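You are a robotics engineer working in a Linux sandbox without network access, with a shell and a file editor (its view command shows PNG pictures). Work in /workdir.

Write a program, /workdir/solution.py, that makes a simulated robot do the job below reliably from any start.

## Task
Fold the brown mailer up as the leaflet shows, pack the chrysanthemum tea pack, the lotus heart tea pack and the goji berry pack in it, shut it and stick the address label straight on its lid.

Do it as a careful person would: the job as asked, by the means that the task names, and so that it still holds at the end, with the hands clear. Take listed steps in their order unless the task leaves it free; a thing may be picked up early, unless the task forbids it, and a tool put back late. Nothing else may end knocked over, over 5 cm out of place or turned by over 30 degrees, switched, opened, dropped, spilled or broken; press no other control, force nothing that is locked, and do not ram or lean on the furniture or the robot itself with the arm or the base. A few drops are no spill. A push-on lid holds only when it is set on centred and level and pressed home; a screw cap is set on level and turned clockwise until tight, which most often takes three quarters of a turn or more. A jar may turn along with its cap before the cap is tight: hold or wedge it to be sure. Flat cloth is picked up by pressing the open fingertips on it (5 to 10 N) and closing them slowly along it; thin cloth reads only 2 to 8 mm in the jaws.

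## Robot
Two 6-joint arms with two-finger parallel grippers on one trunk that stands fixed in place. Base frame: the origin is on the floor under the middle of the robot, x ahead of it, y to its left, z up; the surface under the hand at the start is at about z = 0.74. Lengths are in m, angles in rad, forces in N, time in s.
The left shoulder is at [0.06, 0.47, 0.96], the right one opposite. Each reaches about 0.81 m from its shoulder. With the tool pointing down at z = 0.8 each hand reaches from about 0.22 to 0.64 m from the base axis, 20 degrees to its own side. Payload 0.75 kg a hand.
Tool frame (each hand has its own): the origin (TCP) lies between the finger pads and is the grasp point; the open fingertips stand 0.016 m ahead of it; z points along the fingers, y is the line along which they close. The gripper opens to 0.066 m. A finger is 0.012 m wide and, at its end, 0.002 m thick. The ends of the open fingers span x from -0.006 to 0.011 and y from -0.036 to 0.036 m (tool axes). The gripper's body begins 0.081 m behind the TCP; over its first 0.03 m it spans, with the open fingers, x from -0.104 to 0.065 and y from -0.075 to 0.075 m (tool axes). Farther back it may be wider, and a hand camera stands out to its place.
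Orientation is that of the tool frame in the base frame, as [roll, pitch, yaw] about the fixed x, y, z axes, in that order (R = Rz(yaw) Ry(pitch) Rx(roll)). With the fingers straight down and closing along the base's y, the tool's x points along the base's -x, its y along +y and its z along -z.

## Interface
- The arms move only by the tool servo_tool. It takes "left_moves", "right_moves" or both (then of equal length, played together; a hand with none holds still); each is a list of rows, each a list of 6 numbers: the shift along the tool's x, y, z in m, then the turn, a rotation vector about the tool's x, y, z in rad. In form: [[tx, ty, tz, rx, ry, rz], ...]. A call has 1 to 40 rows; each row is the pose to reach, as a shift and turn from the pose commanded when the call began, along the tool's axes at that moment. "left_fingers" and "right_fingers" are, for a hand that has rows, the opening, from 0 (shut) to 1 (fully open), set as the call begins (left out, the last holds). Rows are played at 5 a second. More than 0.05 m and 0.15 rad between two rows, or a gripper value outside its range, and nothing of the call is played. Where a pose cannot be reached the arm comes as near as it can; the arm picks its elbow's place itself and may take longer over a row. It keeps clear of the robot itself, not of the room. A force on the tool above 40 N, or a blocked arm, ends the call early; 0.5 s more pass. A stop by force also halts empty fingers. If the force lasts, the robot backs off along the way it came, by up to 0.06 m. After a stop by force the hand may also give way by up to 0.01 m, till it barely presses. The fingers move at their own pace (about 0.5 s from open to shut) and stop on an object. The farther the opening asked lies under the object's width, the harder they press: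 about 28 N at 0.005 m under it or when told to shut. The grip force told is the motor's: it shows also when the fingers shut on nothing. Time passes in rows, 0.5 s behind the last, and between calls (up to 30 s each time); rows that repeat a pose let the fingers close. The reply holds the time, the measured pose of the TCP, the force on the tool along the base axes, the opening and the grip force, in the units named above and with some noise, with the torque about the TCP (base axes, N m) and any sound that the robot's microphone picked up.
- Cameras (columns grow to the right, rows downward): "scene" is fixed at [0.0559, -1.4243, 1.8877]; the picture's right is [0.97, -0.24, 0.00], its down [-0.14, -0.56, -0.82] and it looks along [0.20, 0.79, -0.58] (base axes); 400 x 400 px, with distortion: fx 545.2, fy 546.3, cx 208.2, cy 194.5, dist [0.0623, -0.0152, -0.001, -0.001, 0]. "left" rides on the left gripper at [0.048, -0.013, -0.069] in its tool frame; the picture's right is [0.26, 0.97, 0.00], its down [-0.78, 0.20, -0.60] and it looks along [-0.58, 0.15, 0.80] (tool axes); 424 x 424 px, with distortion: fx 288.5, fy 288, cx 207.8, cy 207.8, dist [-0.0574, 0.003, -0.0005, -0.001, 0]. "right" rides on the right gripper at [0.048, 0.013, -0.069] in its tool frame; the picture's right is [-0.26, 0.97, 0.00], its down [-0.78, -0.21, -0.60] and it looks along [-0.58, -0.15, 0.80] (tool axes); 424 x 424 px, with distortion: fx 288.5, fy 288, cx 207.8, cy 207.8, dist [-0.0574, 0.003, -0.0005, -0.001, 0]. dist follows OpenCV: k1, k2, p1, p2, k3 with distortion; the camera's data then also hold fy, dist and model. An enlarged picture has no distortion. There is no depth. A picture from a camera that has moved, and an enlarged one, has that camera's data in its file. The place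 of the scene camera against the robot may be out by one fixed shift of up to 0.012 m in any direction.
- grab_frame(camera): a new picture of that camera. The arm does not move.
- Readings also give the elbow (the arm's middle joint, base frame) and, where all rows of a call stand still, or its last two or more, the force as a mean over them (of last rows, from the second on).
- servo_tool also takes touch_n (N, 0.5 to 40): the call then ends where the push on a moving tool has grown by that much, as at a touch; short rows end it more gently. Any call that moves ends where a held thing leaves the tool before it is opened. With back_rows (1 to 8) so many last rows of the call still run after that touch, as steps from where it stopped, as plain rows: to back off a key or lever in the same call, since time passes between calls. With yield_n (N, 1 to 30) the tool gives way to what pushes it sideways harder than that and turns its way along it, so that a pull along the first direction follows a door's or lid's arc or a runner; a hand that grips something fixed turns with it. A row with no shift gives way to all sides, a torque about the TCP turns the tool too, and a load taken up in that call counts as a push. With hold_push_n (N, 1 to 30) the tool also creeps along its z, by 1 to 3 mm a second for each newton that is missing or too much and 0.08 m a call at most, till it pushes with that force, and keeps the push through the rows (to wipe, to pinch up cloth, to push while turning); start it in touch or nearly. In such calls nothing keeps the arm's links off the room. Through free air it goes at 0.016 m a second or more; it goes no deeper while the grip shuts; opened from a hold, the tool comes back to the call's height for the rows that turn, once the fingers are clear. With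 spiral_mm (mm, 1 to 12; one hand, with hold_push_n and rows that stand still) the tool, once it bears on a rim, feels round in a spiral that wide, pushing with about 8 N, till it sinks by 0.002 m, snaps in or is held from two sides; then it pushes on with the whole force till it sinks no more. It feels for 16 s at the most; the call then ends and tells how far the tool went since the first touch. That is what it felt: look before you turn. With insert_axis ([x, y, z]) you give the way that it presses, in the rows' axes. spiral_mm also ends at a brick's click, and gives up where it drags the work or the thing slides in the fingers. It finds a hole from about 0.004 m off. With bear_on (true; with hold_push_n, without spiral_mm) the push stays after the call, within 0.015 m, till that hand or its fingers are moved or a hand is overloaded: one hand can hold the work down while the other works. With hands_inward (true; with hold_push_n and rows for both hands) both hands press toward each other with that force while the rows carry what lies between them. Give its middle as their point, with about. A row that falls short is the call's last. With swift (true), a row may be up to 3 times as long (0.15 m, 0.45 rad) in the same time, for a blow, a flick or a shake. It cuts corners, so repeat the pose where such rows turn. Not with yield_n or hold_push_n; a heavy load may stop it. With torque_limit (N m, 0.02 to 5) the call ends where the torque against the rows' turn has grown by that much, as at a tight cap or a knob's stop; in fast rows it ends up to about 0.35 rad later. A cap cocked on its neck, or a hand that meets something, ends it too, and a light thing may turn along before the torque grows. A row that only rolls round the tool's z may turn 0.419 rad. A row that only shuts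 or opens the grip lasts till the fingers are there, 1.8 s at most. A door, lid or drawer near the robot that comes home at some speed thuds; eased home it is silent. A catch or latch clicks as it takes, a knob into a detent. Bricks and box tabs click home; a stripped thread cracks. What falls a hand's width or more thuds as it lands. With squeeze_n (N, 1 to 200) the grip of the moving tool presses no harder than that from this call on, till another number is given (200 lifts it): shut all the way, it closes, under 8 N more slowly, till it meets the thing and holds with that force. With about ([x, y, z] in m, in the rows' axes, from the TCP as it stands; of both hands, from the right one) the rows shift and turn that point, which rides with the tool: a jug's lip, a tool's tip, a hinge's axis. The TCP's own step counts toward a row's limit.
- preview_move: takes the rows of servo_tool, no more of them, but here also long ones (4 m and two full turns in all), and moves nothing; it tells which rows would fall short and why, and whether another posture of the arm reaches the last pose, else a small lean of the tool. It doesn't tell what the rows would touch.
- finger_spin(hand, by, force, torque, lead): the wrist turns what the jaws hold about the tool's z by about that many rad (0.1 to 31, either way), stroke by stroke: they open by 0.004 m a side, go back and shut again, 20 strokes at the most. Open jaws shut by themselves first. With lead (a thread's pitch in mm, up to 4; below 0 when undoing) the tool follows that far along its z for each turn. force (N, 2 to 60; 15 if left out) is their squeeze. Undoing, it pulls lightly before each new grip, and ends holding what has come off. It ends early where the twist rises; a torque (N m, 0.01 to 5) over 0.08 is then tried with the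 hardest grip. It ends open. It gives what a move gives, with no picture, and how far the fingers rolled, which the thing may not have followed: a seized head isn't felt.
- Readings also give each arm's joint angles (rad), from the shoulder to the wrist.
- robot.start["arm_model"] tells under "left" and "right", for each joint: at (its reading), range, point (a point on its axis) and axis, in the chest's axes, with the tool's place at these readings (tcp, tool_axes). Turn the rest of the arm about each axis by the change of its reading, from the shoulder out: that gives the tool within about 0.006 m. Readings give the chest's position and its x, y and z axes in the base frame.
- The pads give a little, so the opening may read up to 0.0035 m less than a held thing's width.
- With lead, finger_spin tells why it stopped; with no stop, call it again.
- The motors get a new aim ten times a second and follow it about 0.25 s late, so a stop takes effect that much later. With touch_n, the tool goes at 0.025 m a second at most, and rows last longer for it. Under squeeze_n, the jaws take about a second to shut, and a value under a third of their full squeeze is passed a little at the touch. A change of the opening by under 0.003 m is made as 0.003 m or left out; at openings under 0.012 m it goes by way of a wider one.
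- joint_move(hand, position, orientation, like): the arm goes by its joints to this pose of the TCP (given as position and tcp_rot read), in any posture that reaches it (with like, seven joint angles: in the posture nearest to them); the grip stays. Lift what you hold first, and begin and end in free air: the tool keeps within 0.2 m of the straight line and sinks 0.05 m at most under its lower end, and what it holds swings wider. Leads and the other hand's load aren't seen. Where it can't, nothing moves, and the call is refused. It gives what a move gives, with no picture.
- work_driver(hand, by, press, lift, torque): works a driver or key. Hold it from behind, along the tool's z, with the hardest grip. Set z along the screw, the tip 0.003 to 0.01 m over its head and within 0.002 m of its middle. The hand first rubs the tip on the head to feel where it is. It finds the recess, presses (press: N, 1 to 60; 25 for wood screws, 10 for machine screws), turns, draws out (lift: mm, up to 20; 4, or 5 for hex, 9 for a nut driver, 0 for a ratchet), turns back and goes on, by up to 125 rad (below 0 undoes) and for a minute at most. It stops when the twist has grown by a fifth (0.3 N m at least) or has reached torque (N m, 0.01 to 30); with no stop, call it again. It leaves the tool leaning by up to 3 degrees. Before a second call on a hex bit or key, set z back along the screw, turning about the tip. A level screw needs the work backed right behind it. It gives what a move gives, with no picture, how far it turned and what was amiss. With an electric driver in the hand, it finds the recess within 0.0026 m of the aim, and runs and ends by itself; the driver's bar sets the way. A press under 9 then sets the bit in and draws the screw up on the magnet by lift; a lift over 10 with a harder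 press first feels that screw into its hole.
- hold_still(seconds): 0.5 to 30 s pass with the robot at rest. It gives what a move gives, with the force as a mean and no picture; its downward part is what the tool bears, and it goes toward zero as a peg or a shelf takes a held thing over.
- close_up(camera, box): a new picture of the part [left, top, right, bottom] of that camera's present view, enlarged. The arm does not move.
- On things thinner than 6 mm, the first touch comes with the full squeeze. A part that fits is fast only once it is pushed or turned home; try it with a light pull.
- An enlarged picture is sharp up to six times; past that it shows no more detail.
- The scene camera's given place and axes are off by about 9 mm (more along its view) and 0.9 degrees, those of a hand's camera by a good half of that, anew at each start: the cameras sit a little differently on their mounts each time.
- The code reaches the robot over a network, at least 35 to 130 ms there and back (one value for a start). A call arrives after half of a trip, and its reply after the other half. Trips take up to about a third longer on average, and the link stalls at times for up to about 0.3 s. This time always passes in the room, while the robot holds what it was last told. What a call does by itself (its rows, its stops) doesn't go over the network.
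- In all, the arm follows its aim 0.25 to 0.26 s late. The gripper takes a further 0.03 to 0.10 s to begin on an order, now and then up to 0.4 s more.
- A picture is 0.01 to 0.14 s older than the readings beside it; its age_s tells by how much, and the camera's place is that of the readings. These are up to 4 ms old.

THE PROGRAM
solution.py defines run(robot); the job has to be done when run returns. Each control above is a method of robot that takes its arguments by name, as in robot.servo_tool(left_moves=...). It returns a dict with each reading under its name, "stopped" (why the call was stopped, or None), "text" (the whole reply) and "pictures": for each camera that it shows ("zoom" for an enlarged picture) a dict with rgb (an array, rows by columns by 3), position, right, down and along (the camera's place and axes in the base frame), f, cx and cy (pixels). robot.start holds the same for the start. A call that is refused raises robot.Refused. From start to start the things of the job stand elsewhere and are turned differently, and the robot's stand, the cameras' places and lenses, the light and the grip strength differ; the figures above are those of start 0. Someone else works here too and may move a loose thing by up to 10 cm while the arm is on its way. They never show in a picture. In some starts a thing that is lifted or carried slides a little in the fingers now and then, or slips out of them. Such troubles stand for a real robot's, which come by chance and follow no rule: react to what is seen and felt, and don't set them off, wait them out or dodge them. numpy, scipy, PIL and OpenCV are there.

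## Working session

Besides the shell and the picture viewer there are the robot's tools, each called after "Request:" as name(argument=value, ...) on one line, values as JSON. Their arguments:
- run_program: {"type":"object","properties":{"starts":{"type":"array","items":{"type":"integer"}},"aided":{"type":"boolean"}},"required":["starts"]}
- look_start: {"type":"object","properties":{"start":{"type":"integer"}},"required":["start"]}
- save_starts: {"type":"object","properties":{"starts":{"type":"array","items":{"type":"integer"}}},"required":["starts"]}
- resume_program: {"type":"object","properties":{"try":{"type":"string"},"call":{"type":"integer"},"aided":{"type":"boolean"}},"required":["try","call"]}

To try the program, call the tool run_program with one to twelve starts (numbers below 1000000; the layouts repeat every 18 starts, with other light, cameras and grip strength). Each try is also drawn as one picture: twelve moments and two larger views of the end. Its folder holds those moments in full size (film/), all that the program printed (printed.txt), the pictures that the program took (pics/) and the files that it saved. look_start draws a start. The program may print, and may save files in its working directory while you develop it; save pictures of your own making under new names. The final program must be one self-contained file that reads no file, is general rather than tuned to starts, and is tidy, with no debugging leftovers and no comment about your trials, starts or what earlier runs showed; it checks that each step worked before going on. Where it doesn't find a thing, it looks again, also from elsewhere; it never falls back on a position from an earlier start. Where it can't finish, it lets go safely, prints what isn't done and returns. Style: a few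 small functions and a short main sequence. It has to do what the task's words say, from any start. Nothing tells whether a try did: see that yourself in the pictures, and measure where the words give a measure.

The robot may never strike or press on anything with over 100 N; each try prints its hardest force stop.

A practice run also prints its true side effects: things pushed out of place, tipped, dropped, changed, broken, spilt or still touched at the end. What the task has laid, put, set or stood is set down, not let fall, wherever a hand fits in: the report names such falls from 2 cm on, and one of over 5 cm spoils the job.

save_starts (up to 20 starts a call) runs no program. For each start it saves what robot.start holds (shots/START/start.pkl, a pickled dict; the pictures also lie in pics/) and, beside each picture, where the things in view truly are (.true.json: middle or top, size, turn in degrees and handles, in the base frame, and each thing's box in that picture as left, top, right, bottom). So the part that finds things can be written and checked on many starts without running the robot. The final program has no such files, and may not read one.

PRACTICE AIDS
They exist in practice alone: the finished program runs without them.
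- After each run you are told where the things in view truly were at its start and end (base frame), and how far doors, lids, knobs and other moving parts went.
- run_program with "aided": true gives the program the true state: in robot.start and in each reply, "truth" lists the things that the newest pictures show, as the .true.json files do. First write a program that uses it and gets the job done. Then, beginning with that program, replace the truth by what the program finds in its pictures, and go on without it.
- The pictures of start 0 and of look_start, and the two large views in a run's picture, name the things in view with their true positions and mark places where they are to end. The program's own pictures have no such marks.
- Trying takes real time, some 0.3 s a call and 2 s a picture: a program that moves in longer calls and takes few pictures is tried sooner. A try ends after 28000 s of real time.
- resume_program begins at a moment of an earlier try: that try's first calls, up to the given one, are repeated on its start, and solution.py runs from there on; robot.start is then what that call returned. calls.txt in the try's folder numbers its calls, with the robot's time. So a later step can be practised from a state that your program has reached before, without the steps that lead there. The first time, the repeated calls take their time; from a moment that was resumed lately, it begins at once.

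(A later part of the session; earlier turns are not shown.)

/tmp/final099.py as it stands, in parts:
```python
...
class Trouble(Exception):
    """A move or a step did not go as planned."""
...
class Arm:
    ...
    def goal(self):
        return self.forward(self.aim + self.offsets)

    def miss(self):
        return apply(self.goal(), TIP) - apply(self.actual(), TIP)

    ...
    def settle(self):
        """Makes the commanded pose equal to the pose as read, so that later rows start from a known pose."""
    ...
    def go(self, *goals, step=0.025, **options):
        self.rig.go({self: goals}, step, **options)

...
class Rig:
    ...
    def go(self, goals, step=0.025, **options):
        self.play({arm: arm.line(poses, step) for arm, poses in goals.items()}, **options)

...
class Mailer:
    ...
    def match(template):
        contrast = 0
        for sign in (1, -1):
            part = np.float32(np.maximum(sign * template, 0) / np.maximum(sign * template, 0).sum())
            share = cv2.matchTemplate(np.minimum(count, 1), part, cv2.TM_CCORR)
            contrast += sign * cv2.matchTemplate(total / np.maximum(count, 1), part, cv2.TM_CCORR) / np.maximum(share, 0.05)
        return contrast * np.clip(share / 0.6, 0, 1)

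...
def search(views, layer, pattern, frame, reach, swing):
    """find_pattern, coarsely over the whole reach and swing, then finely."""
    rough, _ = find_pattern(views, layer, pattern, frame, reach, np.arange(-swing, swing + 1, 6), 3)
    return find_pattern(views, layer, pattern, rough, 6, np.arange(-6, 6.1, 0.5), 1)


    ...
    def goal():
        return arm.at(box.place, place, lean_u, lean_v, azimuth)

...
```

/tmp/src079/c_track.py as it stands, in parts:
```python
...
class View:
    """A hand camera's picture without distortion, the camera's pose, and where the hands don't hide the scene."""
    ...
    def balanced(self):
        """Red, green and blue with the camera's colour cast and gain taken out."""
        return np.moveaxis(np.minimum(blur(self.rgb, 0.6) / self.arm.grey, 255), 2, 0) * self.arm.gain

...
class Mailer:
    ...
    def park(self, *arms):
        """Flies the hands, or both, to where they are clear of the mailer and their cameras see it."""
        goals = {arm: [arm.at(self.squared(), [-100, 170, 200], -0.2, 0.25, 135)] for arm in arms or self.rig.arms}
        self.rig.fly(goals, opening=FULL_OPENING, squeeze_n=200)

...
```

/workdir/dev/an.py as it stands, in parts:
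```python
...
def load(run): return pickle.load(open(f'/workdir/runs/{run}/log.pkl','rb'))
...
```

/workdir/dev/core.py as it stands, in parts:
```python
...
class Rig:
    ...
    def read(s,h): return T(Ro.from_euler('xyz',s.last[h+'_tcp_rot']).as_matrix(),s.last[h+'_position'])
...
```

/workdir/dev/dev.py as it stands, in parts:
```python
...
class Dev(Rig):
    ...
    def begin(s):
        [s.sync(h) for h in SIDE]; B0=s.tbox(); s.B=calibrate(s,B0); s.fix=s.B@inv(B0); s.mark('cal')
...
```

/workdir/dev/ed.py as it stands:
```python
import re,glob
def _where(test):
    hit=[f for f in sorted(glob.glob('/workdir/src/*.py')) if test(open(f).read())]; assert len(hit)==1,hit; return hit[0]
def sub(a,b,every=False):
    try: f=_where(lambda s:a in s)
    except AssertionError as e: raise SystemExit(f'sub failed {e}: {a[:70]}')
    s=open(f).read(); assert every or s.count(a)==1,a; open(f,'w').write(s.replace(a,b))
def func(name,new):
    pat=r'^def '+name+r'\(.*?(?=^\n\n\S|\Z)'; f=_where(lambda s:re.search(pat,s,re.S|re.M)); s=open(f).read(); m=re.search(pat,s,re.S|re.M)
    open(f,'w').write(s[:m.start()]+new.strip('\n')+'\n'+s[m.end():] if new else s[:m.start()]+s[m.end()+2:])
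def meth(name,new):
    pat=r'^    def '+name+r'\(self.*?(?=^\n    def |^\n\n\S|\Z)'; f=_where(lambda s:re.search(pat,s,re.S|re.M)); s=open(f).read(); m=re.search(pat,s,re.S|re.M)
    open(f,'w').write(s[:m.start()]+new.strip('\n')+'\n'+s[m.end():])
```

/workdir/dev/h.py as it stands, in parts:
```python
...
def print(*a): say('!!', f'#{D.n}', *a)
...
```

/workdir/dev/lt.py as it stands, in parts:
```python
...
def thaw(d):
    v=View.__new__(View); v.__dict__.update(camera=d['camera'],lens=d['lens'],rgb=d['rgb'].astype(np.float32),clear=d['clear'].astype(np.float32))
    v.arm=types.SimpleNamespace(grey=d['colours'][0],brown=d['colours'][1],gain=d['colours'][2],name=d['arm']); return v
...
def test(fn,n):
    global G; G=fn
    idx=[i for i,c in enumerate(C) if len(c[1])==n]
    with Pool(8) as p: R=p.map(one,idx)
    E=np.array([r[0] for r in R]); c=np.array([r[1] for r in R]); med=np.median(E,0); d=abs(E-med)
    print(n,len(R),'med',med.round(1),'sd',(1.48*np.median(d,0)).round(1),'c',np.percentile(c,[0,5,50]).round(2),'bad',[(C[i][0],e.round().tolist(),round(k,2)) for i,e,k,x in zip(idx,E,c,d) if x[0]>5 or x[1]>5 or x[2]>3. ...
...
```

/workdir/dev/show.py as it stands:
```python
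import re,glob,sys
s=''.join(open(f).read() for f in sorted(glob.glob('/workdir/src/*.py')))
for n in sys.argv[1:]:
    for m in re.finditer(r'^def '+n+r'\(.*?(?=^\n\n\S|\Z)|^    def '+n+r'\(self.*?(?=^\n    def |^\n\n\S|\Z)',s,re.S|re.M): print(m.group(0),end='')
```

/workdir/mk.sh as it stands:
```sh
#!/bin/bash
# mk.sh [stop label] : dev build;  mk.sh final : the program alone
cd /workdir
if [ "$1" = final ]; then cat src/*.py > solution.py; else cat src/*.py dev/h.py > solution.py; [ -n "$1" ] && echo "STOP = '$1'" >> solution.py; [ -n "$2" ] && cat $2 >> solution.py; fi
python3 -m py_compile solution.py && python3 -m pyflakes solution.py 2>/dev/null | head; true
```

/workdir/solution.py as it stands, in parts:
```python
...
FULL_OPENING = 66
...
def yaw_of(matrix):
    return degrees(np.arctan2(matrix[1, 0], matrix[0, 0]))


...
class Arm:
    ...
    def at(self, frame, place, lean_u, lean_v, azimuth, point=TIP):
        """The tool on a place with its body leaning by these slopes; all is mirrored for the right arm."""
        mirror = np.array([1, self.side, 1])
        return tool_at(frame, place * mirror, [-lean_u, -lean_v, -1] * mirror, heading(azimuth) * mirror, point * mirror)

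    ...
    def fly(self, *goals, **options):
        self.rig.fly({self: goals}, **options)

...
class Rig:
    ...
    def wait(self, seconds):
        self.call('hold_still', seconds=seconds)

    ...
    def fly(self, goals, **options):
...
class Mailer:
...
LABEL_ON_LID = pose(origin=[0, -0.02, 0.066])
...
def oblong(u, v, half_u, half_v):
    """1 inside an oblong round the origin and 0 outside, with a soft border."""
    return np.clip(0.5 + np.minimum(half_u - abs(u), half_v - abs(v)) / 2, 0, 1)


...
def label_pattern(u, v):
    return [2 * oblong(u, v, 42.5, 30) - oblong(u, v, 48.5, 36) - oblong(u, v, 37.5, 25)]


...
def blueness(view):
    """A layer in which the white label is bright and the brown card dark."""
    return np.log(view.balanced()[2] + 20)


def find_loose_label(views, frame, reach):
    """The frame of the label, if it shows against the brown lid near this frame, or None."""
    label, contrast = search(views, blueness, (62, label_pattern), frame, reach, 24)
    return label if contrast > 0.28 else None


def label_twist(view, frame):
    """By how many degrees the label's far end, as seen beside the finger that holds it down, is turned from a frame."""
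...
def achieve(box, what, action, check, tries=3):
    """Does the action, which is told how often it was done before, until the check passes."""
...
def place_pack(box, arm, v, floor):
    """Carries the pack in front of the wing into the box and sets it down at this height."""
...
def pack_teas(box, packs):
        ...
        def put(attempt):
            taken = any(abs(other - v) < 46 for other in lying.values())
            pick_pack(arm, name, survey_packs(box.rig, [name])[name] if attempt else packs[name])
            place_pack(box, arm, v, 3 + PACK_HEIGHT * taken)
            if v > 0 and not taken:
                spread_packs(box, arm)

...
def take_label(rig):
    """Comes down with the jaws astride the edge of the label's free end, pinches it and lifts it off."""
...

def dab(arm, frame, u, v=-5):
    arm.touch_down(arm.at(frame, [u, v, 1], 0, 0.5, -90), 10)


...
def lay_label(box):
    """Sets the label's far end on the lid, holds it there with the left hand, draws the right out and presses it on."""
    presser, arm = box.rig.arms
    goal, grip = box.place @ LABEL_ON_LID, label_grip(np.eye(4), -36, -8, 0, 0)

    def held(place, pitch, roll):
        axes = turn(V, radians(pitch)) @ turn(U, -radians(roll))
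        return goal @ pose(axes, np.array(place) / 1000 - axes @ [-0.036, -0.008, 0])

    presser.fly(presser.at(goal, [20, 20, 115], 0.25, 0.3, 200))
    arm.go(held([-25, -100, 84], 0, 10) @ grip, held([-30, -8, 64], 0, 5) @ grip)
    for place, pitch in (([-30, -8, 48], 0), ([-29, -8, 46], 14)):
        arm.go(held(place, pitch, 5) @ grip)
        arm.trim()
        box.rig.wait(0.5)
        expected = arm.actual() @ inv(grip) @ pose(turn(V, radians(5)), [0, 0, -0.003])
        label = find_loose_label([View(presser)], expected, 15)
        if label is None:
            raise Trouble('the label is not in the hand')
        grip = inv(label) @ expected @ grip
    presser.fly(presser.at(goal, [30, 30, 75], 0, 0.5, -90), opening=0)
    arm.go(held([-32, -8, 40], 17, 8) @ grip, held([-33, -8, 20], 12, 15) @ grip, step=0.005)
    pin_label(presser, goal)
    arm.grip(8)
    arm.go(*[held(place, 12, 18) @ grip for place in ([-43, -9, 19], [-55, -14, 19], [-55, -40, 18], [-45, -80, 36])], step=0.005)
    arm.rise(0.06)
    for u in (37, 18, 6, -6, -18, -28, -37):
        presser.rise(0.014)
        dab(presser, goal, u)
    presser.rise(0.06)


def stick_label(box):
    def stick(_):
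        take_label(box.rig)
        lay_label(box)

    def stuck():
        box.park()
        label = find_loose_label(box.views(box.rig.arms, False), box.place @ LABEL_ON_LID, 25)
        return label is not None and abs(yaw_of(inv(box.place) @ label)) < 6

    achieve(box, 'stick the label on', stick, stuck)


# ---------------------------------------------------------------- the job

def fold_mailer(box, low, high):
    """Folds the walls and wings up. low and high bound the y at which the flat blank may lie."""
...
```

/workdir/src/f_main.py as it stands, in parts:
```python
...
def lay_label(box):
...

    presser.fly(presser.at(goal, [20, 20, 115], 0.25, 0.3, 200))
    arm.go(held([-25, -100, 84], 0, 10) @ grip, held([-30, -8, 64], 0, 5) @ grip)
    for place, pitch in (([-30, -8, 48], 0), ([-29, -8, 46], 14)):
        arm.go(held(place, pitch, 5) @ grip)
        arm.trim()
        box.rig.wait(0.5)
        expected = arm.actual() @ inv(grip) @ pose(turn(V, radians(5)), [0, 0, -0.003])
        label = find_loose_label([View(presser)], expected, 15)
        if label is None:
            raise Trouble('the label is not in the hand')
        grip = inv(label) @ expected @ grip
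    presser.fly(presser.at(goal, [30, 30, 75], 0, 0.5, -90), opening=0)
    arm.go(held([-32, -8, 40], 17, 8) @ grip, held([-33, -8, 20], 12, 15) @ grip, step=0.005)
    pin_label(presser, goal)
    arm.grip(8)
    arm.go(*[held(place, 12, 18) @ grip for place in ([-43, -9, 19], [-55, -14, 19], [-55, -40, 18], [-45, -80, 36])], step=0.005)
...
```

```bash
cd /workdir && sed -n '/^class Arm/,$p' src/a_motion.py | grep -v '^\s*$' | cut -c1-170
```

```text
class Arm:
    """One arm: its kinematics, a model of its soft joints, and moves given as true poses of the tool.
    A goal is a pose, or a pair of a pose and the force (N, base axes) with which the fingertip is to push there.
    """
    def __init__(self, rig, name, side):
        self.rig, self.name, self.side = rig, name, side
        self.shoulder = np.array([0.06, side * 0.47, 0.96])
        self.offsets, self.bias = np.zeros(6), np.zeros(6)
        axes = [[0.256 * side, -0.7758, -0.5767], [0.9667, 0.2055 * side, 0.1525 * side], [0, -0.5966, 0.8026]]
        self.mount = pose(Rotation.from_matrix(axes).as_matrix(), [0.0478, -0.0127 * side, -0.0696])
        self.holding = False
        self.settle()
    def chain(self, q):
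        """The tool's pose, the elbow and the wrist at these joint angles."""
        upper = turn(UP, -self.side * q[0]) @ turn(V, q[1])
        fore = upper @ turn(V, q[2])
        axes = fore @ turn(UP, -self.side * q[3]) @ turn(V, q[4]) @ turn(UP, -self.side * q[5])
        elbow = self.shoulder + upper @ UPPER_ARM
        wrist = elbow + FOREARM * fore[:, 2]
        return pose(axes, wrist + HAND * axes[:, 2]), elbow, wrist
    def forward(self, q):
        return self.chain(q)[0]
    def inverse(self, goal, near=None):
        """Joint angles for a tool pose: those nearest to near, or else with the wrist bent the usual way."""
        wrist = goal[:3, 3] - HAND * goal[:3, 2] - self.shoulder
        upper, crook = norm(UPPER_ARM), np.arctan2(UPPER_ARM[0], UPPER_ARM[2])
        cosine = (wrist @ wrist - upper ** 2 - FOREARM ** 2) / (2 * upper * FOREARM)
        if abs(cosine) > 1:
            raise Trouble(f'out of the {self.name} arm\'s reach')
        waist, bend = np.arctan2(wrist[1], wrist[0]), np.arccos(cosine)
        rise = np.arctan2(norm(wrist[:2]), wrist[2]) - np.arctan2(FOREARM * np.sin(bend), upper + FOREARM * cosine)
        rest = (turn(UP, waist) @ turn(V, rise + bend)).T @ goal[:3, :3]
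        signs = np.array([-self.side, 1, 1, -self.side, 1, -self.side])
        both = [signs * [waist, rise - crook, bend + crook, np.arctan2(k * rest[1, 2], k * rest[0, 2]),
                         k * np.arccos(np.clip(rest[2, 2], -1, 1)), np.arctan2(k * rest[2, 1], -k * rest[2, 0])]
                for k in (1, -1)]
        if near is None:
            return both[0]
        return min((near + (q - near + np.pi) % (2 * np.pi) - np.pi for q in both), key=lambda q: abs(q - near).sum())
    def room(self, q):
        """How far (rad) these joint angles are from the nearest end of a joint's range."""
        return min((q - self.offsets - JOINT_RANGE[0]).min(), (JOINT_RANGE[1] - q + self.offsets).min())
    def ease_of(self, goal):
        """How far (rad) a pose is from the joints' ends and from a straight wrist; below 0 if out of reach."""
        try:
            q = self.inverse(goal)
        except Trouble:
            return -1
        return min(self.room(q), q[4])
    def jacobian(self, q):
        tip = apply(self.forward(q), TIP)
        return np.array([apply(self.forward(q + 1e-6 * step), TIP) - tip for step in np.eye(6)]).T / 1e-6
    def slack(self, q):
        """By how much (rad) each joint trails its command through friction, and by how much it sags."""
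        tool, elbow, wrist = self.chain(q)
        masses = 0.6 * elbow + 0.375 * (elbow + wrist) + 0.9 * (wrist + 0.1 * tool[:3, 2]) - 2.25 * self.shoulder
        load = 9.81 * masses @ turn(UP, -self.side * q[0])[:, 0]
        return np.array([2.5, 7 + 1.6 * load, 7, 2.5, 3.5, 2.5]) / 1000, np.array([0, 4.5 + 2.4 * load, 5.5, -2.3, 0, 0]) / 1000
    def reading(self, what):
        return np.array(self.rig.reply[f'{self.name}_{what}'])
    def read_pose(self):
        return pose(Rotation.from_euler('xyz', self.reading('tcp_rot')).as_matrix(), self.reading('position'))
    def joints(self):
        """The joint angles as read, refined by the finer reading of the tool's pose."""
        coarse = np.delete(self.reading('joint angles'), 2)
        try:
            fine = self.inverse(self.read_pose(), coarse)
        except Trouble:
            return coarse
        return fine if abs(fine - coarse).max() < 0.02 else coarse
    def actual(self):
        return self.forward(self.joints() + self.offsets)
    def goal(self):
        return self.forward(self.aim + self.offsets)
    def miss(self):
        return apply(self.goal(), TIP) - apply(self.actual(), TIP)
    def opening(self):
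        return 1000 * float(self.reading('width'))
    def at(self, frame, place, lean_u, lean_v, azimuth, point=TIP):
        """The tool on a place with its body leaning by these slopes; all is mirrored for the right arm."""
        mirror = np.array([1, self.side, 1])
        return tool_at(frame, place * mirror, [-lean_u, -lean_v, -1] * mirror, heading(azimuth) * mirror, point * mirror)
    def way_in(self, frame, vector):
        """A direction given in a frame, mirrored for the right arm, in base axes."""
        return frame[:3, :3] @ (vector * np.array([1, self.side, 1]))
    def settle(self):
        """Makes the commanded pose equal to the pose as read, so that later rows start from a known pose."""
        position, angles = self.reading('position').round(4), self.reading('tcp_rot').round(3)
        self.command = pose(Rotation.from_euler('xyz', angles).as_matrix(), position)
        self.aim = self.joints() + self.slack(self.joints())[1]
        self.way, self.push, self.settled = np.zeros(6), NO_PUSH, False
        with contextlib.suppress(Trouble):
            self.rig.call('joint_move', hand=self.name, position=position.tolist(), orientation=angles.tolist())
            self.settled = True
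    def commands(self, path):
        """For each pair of joint angles and push: the pose to command, and the arm's state once it is there."""
        aim, way, push, rows = self.aim, self.way, self.push, []
        for q, force in path:
            give = self.jacobian(q).T / JOINT_STIFFNESS[:, None]
            q = q - self.offsets
            way = np.clip(way + (q - aim + 0.15 * give @ (force - push)) / 0.003, -1, 1)
            aim, push = q, force
            friction, sag = self.slack(q)
            rows.append((self.forward(q + give @ push + friction * way - sag + self.bias), aim, way, push))
        return rows
    def reaching(self, goal, near=None):
        """Joint angles for a pose. If it lies too far out, the tool leans toward the shoulder about its tip."""
        tip = apply(goal, TIP)
        axis = unit(np.cross(goal[:3, 2], tip - self.shoulder))
        for lean in np.arange(0, 0.3, 0.01):
            axes = turn(axis, lean) @ goal[:3, :3]
            with contextlib.suppress(Trouble):
                q = self.inverse(pose(axes, tip - axes @ TIP), near)
                if q[1] - self.offsets[1] < JOINT_RANGE[1, 1] - 0.05 and q[2] > 0.3:
                    return q
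        raise Trouble(f'out of the {self.name} arm\'s reach')
    def checked(self, q):
        """The joint angles with the wrist's roll kept a little inside its range, if they are within reach."""
        roll = np.clip(q[5], JOINT_RANGE[0, 5] + 0.05, JOINT_RANGE[1, 5] - 0.05)
        if abs(roll - q[5]) > 0.4 or self.room(np.r_[q[:5], 0]) < 0:
            raise Trouble(f'beyond a joint\'s range in the {self.name} arm')
        return np.r_[q[:5], roll]
    def line(self, goals, step=0.025):
        """The path that runs straight through the goals."""
        start, q, push, path = self.goal(), self.aim + self.offsets, self.push, []
        for goal in goals:
            end, force = goal if isinstance(goal, tuple) else (goal, NO_PUSH)
            poses = between(start, end, step, count=max(1, norm(force - push) / 6))
            for i, middle in enumerate(poses, 1):
                q = self.checked(self.reaching(middle, q))
                path.append((q, push + (force - push) * i / len(poses)))
            start, push = end, force
        return path
    def swing(self, goals):
        """The path on which the joints turn evenly from goal to goal."""
        start, path, shares = self.aim + self.offsets, [], np.linspace(0, 1, 41)
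        for goal in goals:
            end = self.reaching(goal)
            end = self.checked(np.r_[end[:5], (end[5] + 3) % (2 * np.pi) - 3])
            poses = [self.forward(start + (end - start) * t) for t in shares]
            steps = np.array([to_twist(inv(a) @ b) for a, b in zip(poses, poses[1:])])
            rows = np.r_[0, np.maximum(norm(steps[:, :3], axis=1) / 0.04, norm(steps[:, 3:], axis=1) / 0.135).cumsum()]
            marks = np.linspace(0, rows[-1], int(rows[-1]) + 2)[1:]
            path += [(start + (end - start) * t, NO_PUSH) for t in np.interp(marks, rows, shares)]
            start = end
        return path
    def go(self, *goals, step=0.025, **options):
        self.rig.go({self: goals}, step, **options)
    def fly(self, *goals, **options):
        self.rig.fly({self: goals}, **options)
    def grip(self, opening, rows=3, **options):
        self.go(*[(self.goal(), self.push)] * rows, opening=opening, **options)
    def take_card(self):
        self.grip(0, 4, squeeze_n=200)
        if not 0.9 < self.opening() < 5:
            raise Trouble('the jaws did not shut on the card')
    def learn(self, gain):
        error = np.clip(self.aim - self.joints() - 0.002 * self.way, -0.01, 0.01)
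        self.bias = np.clip(self.bias + gain * error, -0.012, 0.012)
    def trim(self):
        """In free air, takes out what is left between the goal and the place reached."""
        for _ in range(2):
            if norm(self.miss()) < 0.002:
                return
            error = self.aim - self.joints()
            self.learn(0.7 * (self.way * np.sign(error) > 0.9))
            self.way = np.where(abs(error) > 0.003, np.sign(error), self.way)
            self.go((self.goal(), self.push))
    def rise(self, height=0.1):
        self.go(shifted(self.goal(), 0.008 * UP), shifted(self.goal(), height * UP))
    def bear(self, force):
        """Presses down until the force reads as asked, or as hard as the arm will so near the robot's body."""
        for _ in range(6):
            short, goal, push = force - self.reading('ft_force')[2], self.goal(), self.push
            if abs(short) < 3:
                return
            try:
                self.go((goal, push - np.clip(0.7 * short, -8, 10) * UP))
            except Trouble:
                return self.go((goal, push))
    def touch_down(self, goal, force):
        """Comes down on the surface at the goal and presses on it."""
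        self.go(shifted(goal, 0.012 * UP))
        self.go(shifted(goal, 0.002 * UP), (shifted(goal, 0.002 * UP), -min(6, force / 2) * UP), step=0.006)
        self.bear(force)
    def crease(self, normal, rounds=8):
        """Keeps the fingertip on its goal against a crease that slowly gives, with 27 N at most."""
        for _ in range(rounds):
            more = min(np.clip(800 * self.miss() @ normal, -4, 4), 27 + self.reading('ft_force') @ normal)
            self.go((self.goal(), self.push + more * normal))
class Rig:
    """The robot with its two arms."""
    def __init__(self, robot):
        self.robot, self.reply, self.clicks = robot, robot.start, 0
        self.arms = self.left, self.right = Arm(self, 'left', 1), Arm(self, 'right', -1)
        self.left.other, self.right.other = self.right, self.left
    def call(self, name, **arguments):
        try:
            reply = getattr(self.robot, name)(**arguments)
        except self.robot.Refused as refusal:
            raise Trouble(f'{name} was refused: {refusal}') from None
        if 'left_position' in reply:
            self.reply = reply
        self.clicks += str(reply.get('heard')).count('click')
        return reply
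    def wait(self, seconds):
        self.call('hold_still', seconds=seconds)
    def go(self, goals, step=0.025, **options):
        self.play({arm: arm.line(poses, step) for arm, poses in goals.items()}, **options)
    def fly(self, goals, **options):
        for arm in goals:
            if not arm.settled or norm(arm.miss()) > 0.02:
                arm.settle()
        paths = {arm: arm.swing(poses) for arm, poses in goals.items()}
        self.play(paths, **options)
        for arm, path in paths.items():
            arm.learn(0.3 * (abs(path[-1][0] - path[-3:][0][0]) > 0.01))
    def play(self, paths, opening=None, **options):
        """Plays the arms' paths together; the opening (mm) is set as they begin."""
        length = max(map(len, paths.values()))
        plans = {arm: arm.commands(path + path[-1:] * (length - len(path))) for arm, path in paths.items()}
        if opening is not None:
            options.update({f'{arm.name}_fingers': min(1, opening / FULL_OPENING) for arm in paths})
        rows, last = [], {arm: arm.command for arm in paths}
        for i in range(length):
            count = max(len(between(last[arm], plans[arm][i][0], 0.048, 0.145)) for arm in paths)
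            parts = [between(last[arm], plans[arm][i][0], 1, 4, count) for arm in paths]
            rows += [(i, dict(zip(paths, poses))) for poses in zip(*parts)]
            last = rows[-1][1]
        for first in range(0, len(rows), 40):
            part = rows[first:first + 40]
            moves = {f'{arm.name}_moves': [to_twist(inv(arm.command) @ row[arm]).tolist() for _, row in part] for arm in paths}
            reply = self.call('servo_tool', **moves, **options)
            for arm in paths:
                arm.command = part[-1][1][arm]
                _, arm.aim, arm.way, arm.push = plans[arm][part[-1][0]]
            stop = reply['stopped'] or ('out of reach' in reply['text'] and 'a pose was out of reach')
            if stop:
                harmless = 'left the tool' in stop and not any(arm.holding for arm in paths)
                for arm in paths if harmless else self.arms:
                    arm.settle()
                if not harmless:
                    raise Trouble(stop)
                done = part[min(int(stop.split('row ')[1].split()[0]), len(part)) - 1][0]
                return self.play({arm: path[min(done, len(path) - 1):] for arm, path in paths.items()}, **options)
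```

```bash
cd /workdir && awk '$1>=292 && $1<=316' runs/101_start312/trace.txt | cut -c1-130; python3 - <<'E'
import glob,re,numpy as np
for side in 'lr':
    Z=[]
    for f in sorted(glob.glob('runs/07[3-9]_*/trace.txt')+glob.glob('runs/10*/trace.txt')):
        for l in open(f):
            m=re.match(r'\d+ fold_front_ear<action '+side+r'\[\s*(-?\d+)\s+(-?\d+)\s+(-?\d+)\].* w66',l)
            if m and abs(int(m[2]))<85 and int(m[3])<70: Z.append((int(m[3]),f[5:-10]))
    Z.sort(); print(side,len(Z),np.percentile([z for z,_ in Z],[0,5,50,95]),Z[-4:])
E
```

```text
292 touch_down<seat_side l[-12 92 82] F[0 2 2] w0 box[1 -1 1]
293 touch_down<seat_side l[-12 95 69] F[ 2 -3 9] w0 box[1 -1 1]
294 bear<touch_down l[-12 95 69] F[ 2 -2 15] w0 box[1 -1 1]
295 bear<touch_down l[-12 95 68] F[ 3 -3 16] w0 box[1 -1 1] LT=86 LI=94
296 bear<touch_down l[-12 95 68] F[ 3 -4 20] w0 box[1 -1 1] LT=89 LI=91
297 bear<touch_down l[-12 95 68] F[ 2 -2 29] w0 box[1 -1 1]
298 bear<touch_down l[-12 95 68] F[ 2 -2 26] w0 box[1 -1 1]
299 seat_side<achieve l[-26 94 128] F[ 0 1 -3] w0 box[1 -1 1]
300 unclamp<fold_mailer r[-56 -35 45] F[ 0 0 -4] w2 box[4 4 -0] tilt1
301 grip<unclamp r[-55 -34 49] F[ 0 1 -3] w20 box[4 5 -0]
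302 rise<leave r[-56 -36 150] F[ 0 0 -4] w20 box[4 5 -0]
303 park<leave r[-100 -165 211] F[2 5 0] w66 box[4 5 -0]
304 fly_in<clamp l[-61 41 110] F[-3 4 1] w44 box[4 5 -0]
305 clamp<carry l[-60 40 35] F[0 0 2] w44 box[4 5 -0]
306 grip<take_card l[-58 40 35] F[-1 -2 5] w2 box[1 5 1]
307 clamp<carry l[-58 40 35] F[0 0 8] w2 box[1 5 1]
308 bear<clamp l[-58 40 35] F[ 0 -1 13] w2 box[1 5 1]
309 park<look r[-101 -168 211] F[2 5 1] w66 box[1 5 1]
311 carry<achieve l[-61 94 35] F[ 1 -3 17] w2 box[-3 58 -2]
312 park<look r[ -97 -170 209] F[-1 -6 -2] w66 box[-0 -3 -1]
314 fold_front_ear<action r[ -54 -134 143] F[-2 -6 0] w44 box[-1 -2 -0]
315 fold_front_ear<action r[ -50 -131 37] F[1 1 3] w44 box[-1 -2 -0]
316 fold_front_ear<action r[ 6 -93 39] F[ -4 -10 1] w44 box[0 -1 1] RFE=110 RW=-3
l 66 [37.   38.25 40.   41.  ] [(41, '077_start216'), (41, '079_start217'), (41, '100_start312'), (41, '100_start318')]
r 65 [38.  38.  39.  48.4] [(49, '074_start26'), (50, '074_start24'), (50, '077_start114'), (50, '101_start312')]
```

```bash
cd /workdir && python3 dev/show.py unclamp leave; for r in 101_start312 077_start114 074_start24 101_start318; do echo == $r; python3 - $r <<'E'
import sys,re
L=open(f'runs/{sys.argv[1]}/trace.txt').read().splitlines()
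i1=[i for i,l in enumerate(L) if 'fold_front_ear<action r' in l][0]; i0=[i for i,l in enumerate(L) if 'fold_front_ear<action l' in l][0]
o=[]
for l in L[i0-8:i1+1]:
    m=re.search(r' r\[(.*?)\] F\[(.*?)\]',l)
    if m and (not l.split()[1].startswith('wait') or len(o)<9): o.append(f"{l.split()[0]} {l.split()[1].split('<')[0]} z{m[1].split()[2]} F{m[2].split()[2]}"+(' STOP' if 'stopped' in l else ''))
print('; '.join(o))
E
done; grep -h "stop\|reach" runs/101_start312/trace.txt runs/077_start114/trace.txt runs/074_start24/trace.txt runs/074_start26/trace.txt | cut -c1-230
```

```text
def unclamp(box, arm):
    arm.go(arm.goal())
    arm.grip(20)
    leave(box, arm)
def leave(box, arm):
    arm.rise()
    box.park(arm)
== 101_start312
199 slide z110 F-2; 200 park z201 F1; 203 fly_in z110 F0; 204 clamp z35 F2; 205 grip z35 F3; 206 clamp z35 F6; 207 bear z35 F13; 213 wait z35 F15; 218 wait z35 F16; 242 lift_side z89 F0; 245 lift_side z35 F13; 300 unclamp z45 F-4; 301 grip z49 F-3; 302 rise z150 F-4; 303 park z211 F0; 309 park z211 F1; 312 park z209 F-2; 314 fold_front_ear z143 F0
== 077_start114
239 slide z109 F-2; 240 park z201 F1; 244 fly_in z109 F0; 245 clamp z35 F1; 246 grip z35 F2; 247 clamp z35 F6; 248 bear z35 F13; 254 wait z35 F14; 259 wait z35 F14; 298 lift_side z87 F1; 301 lift_side z35 F11; 358 unclamp z46 F-2; 359 grip z48 F-3; 360 rise z151 F-3; 361 park z212 F0; 367 park z212 F0; 370 park z210 F-1; 373 fold_front_ear z144 F0
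== 074_start24
208 slide z109 F-3; 209 park z200 F1; 213 fly_in z108 F1; 214 clamp z34 F2; 215 grip z35 F2; 216 clamp z35 F5; 217 bear z35 F14; 223 wait z35 F14; 228 wait z35 F14; 267 lift_side z89 F0; 270 lift_side z35 F10; 326 unclamp z47 F-3; 327 grip z50 F-3; 328 rise z151 F-3; 329 park z213 F-1; 337 park z213 F1; 340 park z211 F-1; 343 fold_front_ear z146 F0
== 101_start318
204 slide z109 F-4; 205 park z199 F1; 208 fly_in z113 F0; 209 clamp z34 F2; 210 grip z34 F2; 211 clamp z34 F6; 212 bear z34 F15; 218 wait z34 F14; 223 wait z34 F14; 259 lift_side z89 F0; 262 lift_side z35 F2; 310 unclamp z34 F-3; 311 grip z34 F-2; 312 rise z133 F-4; 313 park z198 F0; 319 park z198 F-2; 322 park z198 F-1; 324 fold_front_ear z133 F1
274 wrap_side<roll l[-5 81 20] F[ 0 -1 0] w39 box[0 -0 0] LI=50 stopped in row 3 (left hand): the held thing left the tool; the commanded pose is now the measured one
381 latch_side<roll r[ 2 -91 32] F[-3 -6 0] w19 box[-0 0 1] RI=61 stopped in row 4 (right hand): the held thing left the tool; the commanded pose is now the measured one
331 wrap_side<roll l[-5 81 19] F[ 0 -2 1] w39 box[0 -0 1] LO=90 LI=49 stopped in row 3 (left hand): the held thing left the tool; the commanded pose is now the measured one
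300 wrap_side<roll l[-5 82 19] F[ 0 -1 1] w39 box[-0 0 0] LI=50 stopped in row 3 (left hand): the held thing left the tool; the commanded pose is now the measured one
401 latch_side<roll r[ 1 -91 32] F[1 3 2] w19 box[0 0 0] RFE=90 RBE=91 RI=61 stopped in row 3 (right hand): the held thing left the tool; the commanded pose is now the measured one
282 wrap_side<roll l[-5 82 20] F[ 2 -3 2] w39 box[-0 -2 1] LI=51 stopped in row 3 (left hand): the held thing left the tool; the commanded pose is now the measured one
381 wrap_side<roll r[ -2 -80 26] F[-2 -1 0] w39 box[-0 1 0] RI=46 stopped in row 3 (right hand): the held thing left the tool; the commanded pose is now the measured one
```

```bash
cd /workdir; grep -h "inbox {.*'lotu': [-0-9]*}" runs/07[4-9]*/log.txt runs/10*/log.txt | sed -E "s/.*chry': (-?[0-9]+), 'lotu': (-?[0-9]+).*/\1 \2/" | awk '{printf "%s/%s ", ($2-$1)/2, ($1+$2)/2}'; echo; sed -n 62,116p src/d_find.py
cat > /tmp/e.py <<'E'
from ed import *
sub("""                harmless = 'left the tool' in stop and not any(arm.holding for arm in paths)
                for arm in paths if harmless else self.arms:
                    arm.settle()
                if not harmless:
                    raise Trouble(stop)
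""","""                resting = {arm: [(arm.goal(), arm.push)] for arm in self.arms if arm not in paths}
                for arm in self.arms:
                    arm.settle()
                if 'left the tool' not in stop or any(arm.holding for arm in paths):
                    raise Trouble(stop)
                if resting:
                    self.go(resting)
""")
sub('''"""Plays the arms' paths together; the opening (mm) is set as they begin."""''',
'''"""Plays the arms' paths together; the opening (mm) is set as they begin.

        A stop resets the commands of both arms. If it only tells that card slid out of the jaws, both carry on.
        """''')
sub("norm(arm.miss()) > 0.02:","norm(arm.miss()) > 0.008:")
E
PYTHONPATH=$PYTHONPATH:dev python3 /tmp/e.py
```

```text
53/1 52.5/-3.5 54/1 53/1 54/-1 52/-3 54.5/0.5 54/0 53.5/-0.5 54/-1 54.5/-2.5 53.5/-0.5 54/1 54.5/1.5 53/-1 51.5/0.5 52.5/-0.5 53/1 53/0 52/1 53/-2 51.5/0.5 53/1 51/0 51/-1 49.5/-0.5 51.5/-1.5 51.5/2.5 51.5/-0.5 51/0 52/2 52/3 52/1 53.5/4.5 51.5/0.5 51.5/2.5 51/1 53.5/0.5 52.5/0.5 51.5/1.5 51/4 52.5/-0.5 52/0 51.5/-0.5 51/3 51.5/-0.5 49.5/-0.5 54/0 52.5/0.5 51.5/-0.5 48.5/-2.5 53/2 53.5/0.5 51/1 53/0 52.5/-1.5 


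def pack_pattern(u, v):
    return [2 * oblong(u, v, 45, 22.5) - oblong(u, v, 50, 27.5) - 2 * oblong(u, v, 38, 16.5) + oblong(u, v, 33, 11.5)]


def feeder_pattern(u, v):
    """The three sides of the label that show against the dark feeder."""
    rim = label_pattern(u, v)[0] * (u > -9)
    return [rim * side for side in ((v > 12) & (u < 38), (v < -12) & (u < 38), (abs(v) < 26) & (u > 15))]


def label_pattern(u, v):
    return [2 * oblong(u, v, 42.5, 30) - oblong(u, v, 48.5, 36) - oblong(u, v, 37.5, 25)]


def search(views, layer, pattern, frame, reach, swing):
    """find_pattern, coarsely over the whole reach and swing, then finely."""
    rough, _ = find_pattern(views, layer, pattern, frame, reach, np.arange(-swing, swing + 1, 6), 3)
    return find_pattern(views, layer, pattern, rough, 6, np.arange(-6, 6.1, 0.5), 1)


def find_pack(views, name, frame, reach):
    """The frame on the top of a pack that lies in the plane of the frame, or beside the board on the table, or None."""
    def layer(view):
        colours = view.balanced()
        return np.clip(PACKS[name](*colours) / (colours.max(0) + 15), 0, 1)

    top, contrast = search(views, layer, (58, pack_pattern), frame, reach, 90)
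    if 1000 * (top[2, 3] - TABLE) > PACK_HEIGHT + BOARD_HEIGHT / 2:
        lower, lower_contrast = search(views, layer, (58, pack_pattern), shifted(top, -BOARD_HEIGHT / 1000 * UP), 15, 6)
        if lower_contrast > 1.15 * contrast:
            top, contrast = lower, lower_contrast
    return top if contrast > 0.17 else None


def blueness(view):
    """A layer in which the white label is bright and the brown card dark."""
    return np.log(view.balanced()[2] + 20)


def find_loose_label(views, frame, reach):
    """The frame of the label, if it shows against the brown lid near this frame, or None."""
    label, contrast = search(views, blueness, (62, label_pattern), frame, reach, 24)
    return label if contrast > 0.28 else None


def label_twist(view, frame):
    """By how many degrees the label's far end, as seen beside the finger that holds it down, is turned from a frame."""
    def far_corner(u, v):
        return [label_pattern(u, v)[0] * (u > 32) * (v < -2)]

    corner, contrast = find_pattern([view], blueness, (62, far_corner), frame, 15, np.arange(-14, 15), 1)
    return yaw_of(inv(frame) @ corner) if contrast > 0.28 else 0
```

```bash
cd /workdir && cat > /tmp/e.py <<'E'
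from ed import *
func('feeder_pattern','''def label_rim(u, v):
    return 2 * oblong(u, v, 42.5, 30) - oblong(u, v, 48.5, 36) - oblong(u, v, 37.5, 25)


def feeder_pattern(u, v):
    """The three sides of the label that show against the dark feeder."""
    rim = label_rim(u, v) * (u > -9)
    return [rim * side for side in ((v > 12) & (u < 38), (v < -12) & (u < 38), (abs(v) < 26) & (u > 15))]
''')
func('label_pattern','''def label_pattern(u, v):
    """The label's whole rim and each of its ends, so that no single strong edge decides."""
    return [label_rim(u, v) * part for part in (1, u > 30, u < -30)]
''')
sub("label_pattern(u, v)[0] * (u > 32)","label_rim(u, v) * (u > 32)")
func('blueness','''def blueness(view):
    """A layer in which the white label is bright, and the brown card as dark as anything."""
    return np.log(np.maximum(view.balanced()[2], 90) + 20)
''')
sub("""            taken = any(abs(other - v) < 46 for other in lying.values())
""","""            place = np.mean(list(lying.values())) if len(lying) == 2 else v
            taken = any(abs(other - place) < 46 for other in lying.values())
""")
sub("place_pack(box, arm, v, 3 +","place_pack(box, arm, place, 3 +")
sub("""    presser.fly(presser.at(goal, [20, 20, 115], 0.25, 0.3, 200))
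    arm.go(held([-25""","""    presser.fly(over_label(box, presser))
    arm.go(held([-25""")
sub("""    for place, pitch in (([-30, -8, 48], 0), ([-29, -8, 46], 14)):
""","""    for place, pitch in [([-30, -8, 48], 0)] + [([-29, -8, 46], 14)] * 3:
""")
sub("""        grip = inv(label) @ expected @ grip
""","""        grip = inv(label) @ expected @ grip
        if pitch and norm(label[:3, 3] - expected[:3, 3]) < 0.005:
            break
""")
sub('''def dab(arm, frame''','''def over_label(box, arm):
    return arm.at(box.place @ LABEL_ON_LID, [20, 20, 115], 0.25, 0.3, 200)


def dab(arm, frame''')
func('stick_label','''def stick_label(box):
    def stick(_):
        take_label(box.rig)
        lay_label(box)

    def stuck():
        arm = box.rig.left
        box.park(arm.other)
        arm.fly(over_label(box, arm), opening=FULL_OPENING)
        box.rig.wait(0.5)
        label = find_loose_label([View(arm)], box.place @ LABEL_ON_LID, 25)
        box.park(arm)
        return label is not None and abs(yaw_of(inv(box.place) @ label)) < 6

    achieve(box, 'stick the label on', stick, stuck)
''')
E
PYTHONPATH=$PYTHONPATH:dev python3 /tmp/e.py; ./mk.sh final; sed -n '/def park/,/def fly_in/p;/def views/,/def fit/p' src/c_track.py; grep -n "\.views(" src/*.py; cat > /tmp/t.py <<'E'
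from lt import *
def new(v,F,r): return search(v,blueness,(62,label_pattern),F,r,24)
test(new,1)
o=[]
for f in sorted(glob.glob('/workdir/runs/*/tw_*.pkl')):
    S=pickle.load(open(f,'rb'))
    if 'view' in S and S['lab']: o.append(f"{label_twist(thaw(S['view']),S['goal']):.0f}/{S['lab'].split()[-1][:-1]}")
print(*o)
E
PYTHONPATH=$PYTHONPATH:dev OMP_NUM_THREADS=1 timeout 570 python3 /tmp/t.py;  sed -i 's/np.maximum(view.balanced()\[2\], 90)/view.balanced()[2]/' solution.py; PYTHONPATH=$PYTHONPATH:dev OMP_NUM_THREADS=1 timeout 570 python3 /tmp/t.py | tail -1; ./mk.sh final
```

```text
    def park(self, *arms):
        """Flies the hands, or both, to where they are clear of the mailer and their cameras see it."""
        goals = {arm: [arm.at(self.squared(), [-100, 170, 200], -0.2, 0.25, 135)] for arm in arms or self.rig.arms}
        self.rig.fly(goals, opening=FULL_OPENING, squeeze_n=200)

    def fly_in(self, arm, goal, opening):
    def views(self, arms, second):
        """Pictures from the parked hands, and if wanted from a second place beside the mailer."""
        views = []
        if second:
            self.rig.fly({arm: [arm.at(self.squared(), [5, 250, 160], 0, 0, 80)] for arm in arms})
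            views += [View(arm).prepare() for arm in arms]
            self.park(*arms)
        return views + [View(arm).prepare() for arm in arms]

    def fit(self, views, places, guesses):
src/c_track.py:246:        views = self.views(arms, bool(guesses))
src/c_track.py:249:            views += self.views(arms, not guesses)
1 153 med [ 0.  -0.2 -1.1] sd [0.8 0.6 1. ] c [0.36 0.59 0.7 ] bad [('072_start14/label_0587', [1.0, -0.0, 3.0], np.float64(0.53)), ('072_start2/label_0555', [-5.0, 6.0, 1.0], np.float64(0.54)), ('101_start322/label_0575', [-32.0, 3.0, -6.0], np.float64(0.36))]
4/7]z84t4 5/6]z82t3 4/4]z82t3 5/8]z84t4 5/7]z81t3 3/6]z81t3 9/-5]z88t5 5/-6]z86t4 -8/-1]z81t3 1/2]z85t4 0/1]z81t3 11/-1]z81t3 0/4]z81t3 6/-1]z82t3 4/-1]z82t4 14/-0 4/3 8/-0 -11/-2 6/-0 6/1 6/1 6/1 6/0 6/-0 3/7 5/9
6/7]z84t4 4/6]z82t3 4/4]z82t3 8/8]z84t4 6/7]z81t3 6/6]z81t3 -5/-5]z88t5 -11/-6]z86t4 -3/-1]z81t3 1/2]z85t4 3/1]z81t3 -3/-1]z81t3 4/4]z81t3 2/-1]z82t3 2/-1]z82t4 2/-0 4/3 4/-0 -3/-2 1/-0 2/1 4/1 1/1 2/0 -0/-0 -14/7 -14/9
```

```bash
cd /workdir && cat > /tmp/e.py <<'E'
from ed import *
func('blueness','''def blueness(view, floor=0):
    """A layer in which the white label is bright and the brown card dark; whatever is darker than floor counts as that."""
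    return np.log(np.maximum(view.balanced()[2], floor) + 20)
''')
sub("search(views, blueness, (62, label_pattern)","search(views, lambda view: blueness(view, 90), (62, label_pattern)")
E
PYTHONPATH=$PYTHONPATH:dev python3 /tmp/e.py; ./mk.sh final; cat > /tmp/t.py <<'E'
from lt import *
for R in (15,21,27):
    def new(v,F,r): return search(v,lambda w:blueness(w,90),(62,label_pattern),F,R,24)
    test(new,1)
E
PYTHONPATH=$PYTHONPATH:dev OMP_NUM_THREADS=1 timeout 570 python3 /tmp/t.py; python3 dev/show.py shut tuck_in fold_tuck push_lid hold_down; tail -45 runs/099_start318/calls.txt | head -0
```

```text
1 153 med [ 0.  -0.2 -1.1] sd [0.8 0.6 1. ] c [0.36 0.59 0.7 ] bad [('072_start14/label_0587', [1.0, -0.0, 3.0], np.float64(0.53)), ('072_start2/label_0555', [-5.0, 6.0, 1.0], np.float64(0.54)), ('101_start322/label_0575', [-32.0, 3.0, -6.0], np.float64(0.36))]
1 153 med [ 0.  -0.2 -1.1] sd [0.8 0.6 1. ] c [0.51 0.59 0.7 ] bad [('072_start14/label_0587', [1.0, -0.0, 3.0], np.float64(0.53)), ('072_start2/label_0555', [-5.0, 6.0, 1.0], np.float64(0.54))]
1 153 med [ 0.  -0.2 -1.1] sd [0.8 0.6 1. ] c [0.51 0.59 0.7 ] bad [('072_start14/label_0587', [1.0, -0.0, 3.0], np.float64(0.53)), ('072_start2/label_0555', [-5.0, 6.0, 1.0], np.float64(0.54))]
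def shut(box):
    arm, holder = box.rig.arms

    def hold():
        hold_down(box, holder, [8, 94.5, 71], 0, 0.88, -90, 23)

    def fold(attempt):
        hold()
        fold_tuck(box, arm, 100 + 8 * attempt)

    def close(_):
        hold()
        push_lid(box, arm)
        tuck_in(box, arm)
        holder.go(holder.goal(), *[holder.goal() @ pose(origin=-back * UP) for back in (0.01, 0.02, 0.06)])
        arm.rise(0.06)

    def closed():
        """The frame printed on a shut lid can pass for the edge of a lid that stands ajar."""
        limits = {'lid': (range(22, 98, 5), 87, 100), 'tuck': ((55, 70, 88), 0, 120)}
        return creases_within(box, limits) or box.looks_like({'lid': 91, 'tuck': 87})

    box.look()
    achieve(box, 'fold the tuck flap', fold, lambda: creases_within(box, {'tuck': (range(0, 90, 5), 45, 90)}, arm))
    achieve(box, 'shut the lid', close, closed)
def tuck_in(box, arm):
    """Comes down with open jaws astride the lid's front crease: one finger steers the flap, the other lowers the lid."""
    def jaws(u, z):
        return arm.at(box.place, [u + 33, 0, z], 0, 0.3, -90)

    forward = box.place[:3, 0]
    arm.go(jaws(-54, 185), opening=FULL_OPENING)
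    arm.go(*[(jaws(u, z), push * forward) for u, z, push in ((-56, 150, 0), (-61, 120, 0), (-55, 102, 2), (-42, 95, 5), (-44, 85, 4),
                                                             (-49, 78, 2), (-70, 78, 0), (-95, 74, 0), (-97, 67, 0))], step=0.008)
    arm.bear(15)
    box.rig.wait(5)
def fold_tuck(box, arm, top):
    """Takes the tuck flap by its side edge and turns it over."""
    def jaws(angle, v=62):
        flap = box.place @ folded({**box.angles, 'tuck': angle})['tuck']
        return tool_at(flap, [284.7, arm.side * v, 1.5], [-0.3, -arm.side, 0], U)

    start = box['tuck']
    arm.fly(jaws(start, 130), opening=36)
    arm.go(jaws(start))
    arm.take_card()
    arm.go(*[jaws(angle) for angle in np.linspace(start, top, 9)[1:]])
    box.rig.wait(3)
    arm.go(jaws(top - 15), jaws(top - 30))
    arm.go(jaws(top - 30), jaws(top - 30), jaws(top - 30, 160), opening=36)
def push_lid(box, arm):
    """Pushes the lid forward far enough for it to stay leaning over the box."""
    def finger(angle, z):
        return arm.at(box.place, spot({'back': 90, 'lid': angle}, 'lid', 219, 10, z), np.interp(angle, [0, 60], [0.5, 0.1]), 0.55, -90)

    arm.fly(arm.at(box.place, [60, 180, 220], 0.2, 0.55, -90), shifted(finger(0, -30), arm.way_in(box.place, [0, 0.1, 0.02])), opening=0)
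    arm.go(finger(0, -20))
    arm.go(*[finger(angle, -1) for angle in (0, 15, 30, 45, 57)], step=0.012)
    box.rig.wait(3)
    arm.go(finger(40, -5), finger(25, -15), arm.at(box.place, [13, 0, 190], 0, 0.3, -90))
def hold_down(box, arm, place, lean_u, lean_v, azimuth, force, opening=0):
    """Holds the mailer down with the fingertips, on a flat panel or on a wall's top, unless the hand does so already."""
    on_wall = place[2] > 20

    def goal():
        return arm.at(box.place, place, lean_u, lean_v, azimuth)

    def holds():
        tip = apply(inv(box.place) @ arm.actual(), TIP) * [1000, 1000 * arm.side, 1000]
        return arm.push.any() and (abs(tip - place) < [14, 6 if on_wall else 14, 8]).all()

    for _ in range(3):
        if holds():
            return
        if arm.push.any():
            arm.rise(0.06)
        box.fly_in(arm, shifted(goal(), arm.way_in(box.place, [-0.1, lean_v * on_wall, 1]) * (0.11 - place[2] / 1000)), opening)
        if on_wall:
            arm.go(shifted(goal(), 0.012 * UP))
            box.sight(arm)
            land_exactly(arm, goal())
            arm.bear(force)
        else:
            arm.touch_down(goal(), force)
        box.look(arm.other)
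    if not holds():
        raise Trouble('the mailer could not be held down')
```

```bash
cd /workdir && sed -i 's/find_loose_label(\[View(presser)\], expected, 15)/find_loose_label([View(presser)], expected, 21)/' src/f_main.py && ./mk.sh && echo "MARKS = ()" >> solution.py
```

```text
(no output)
```

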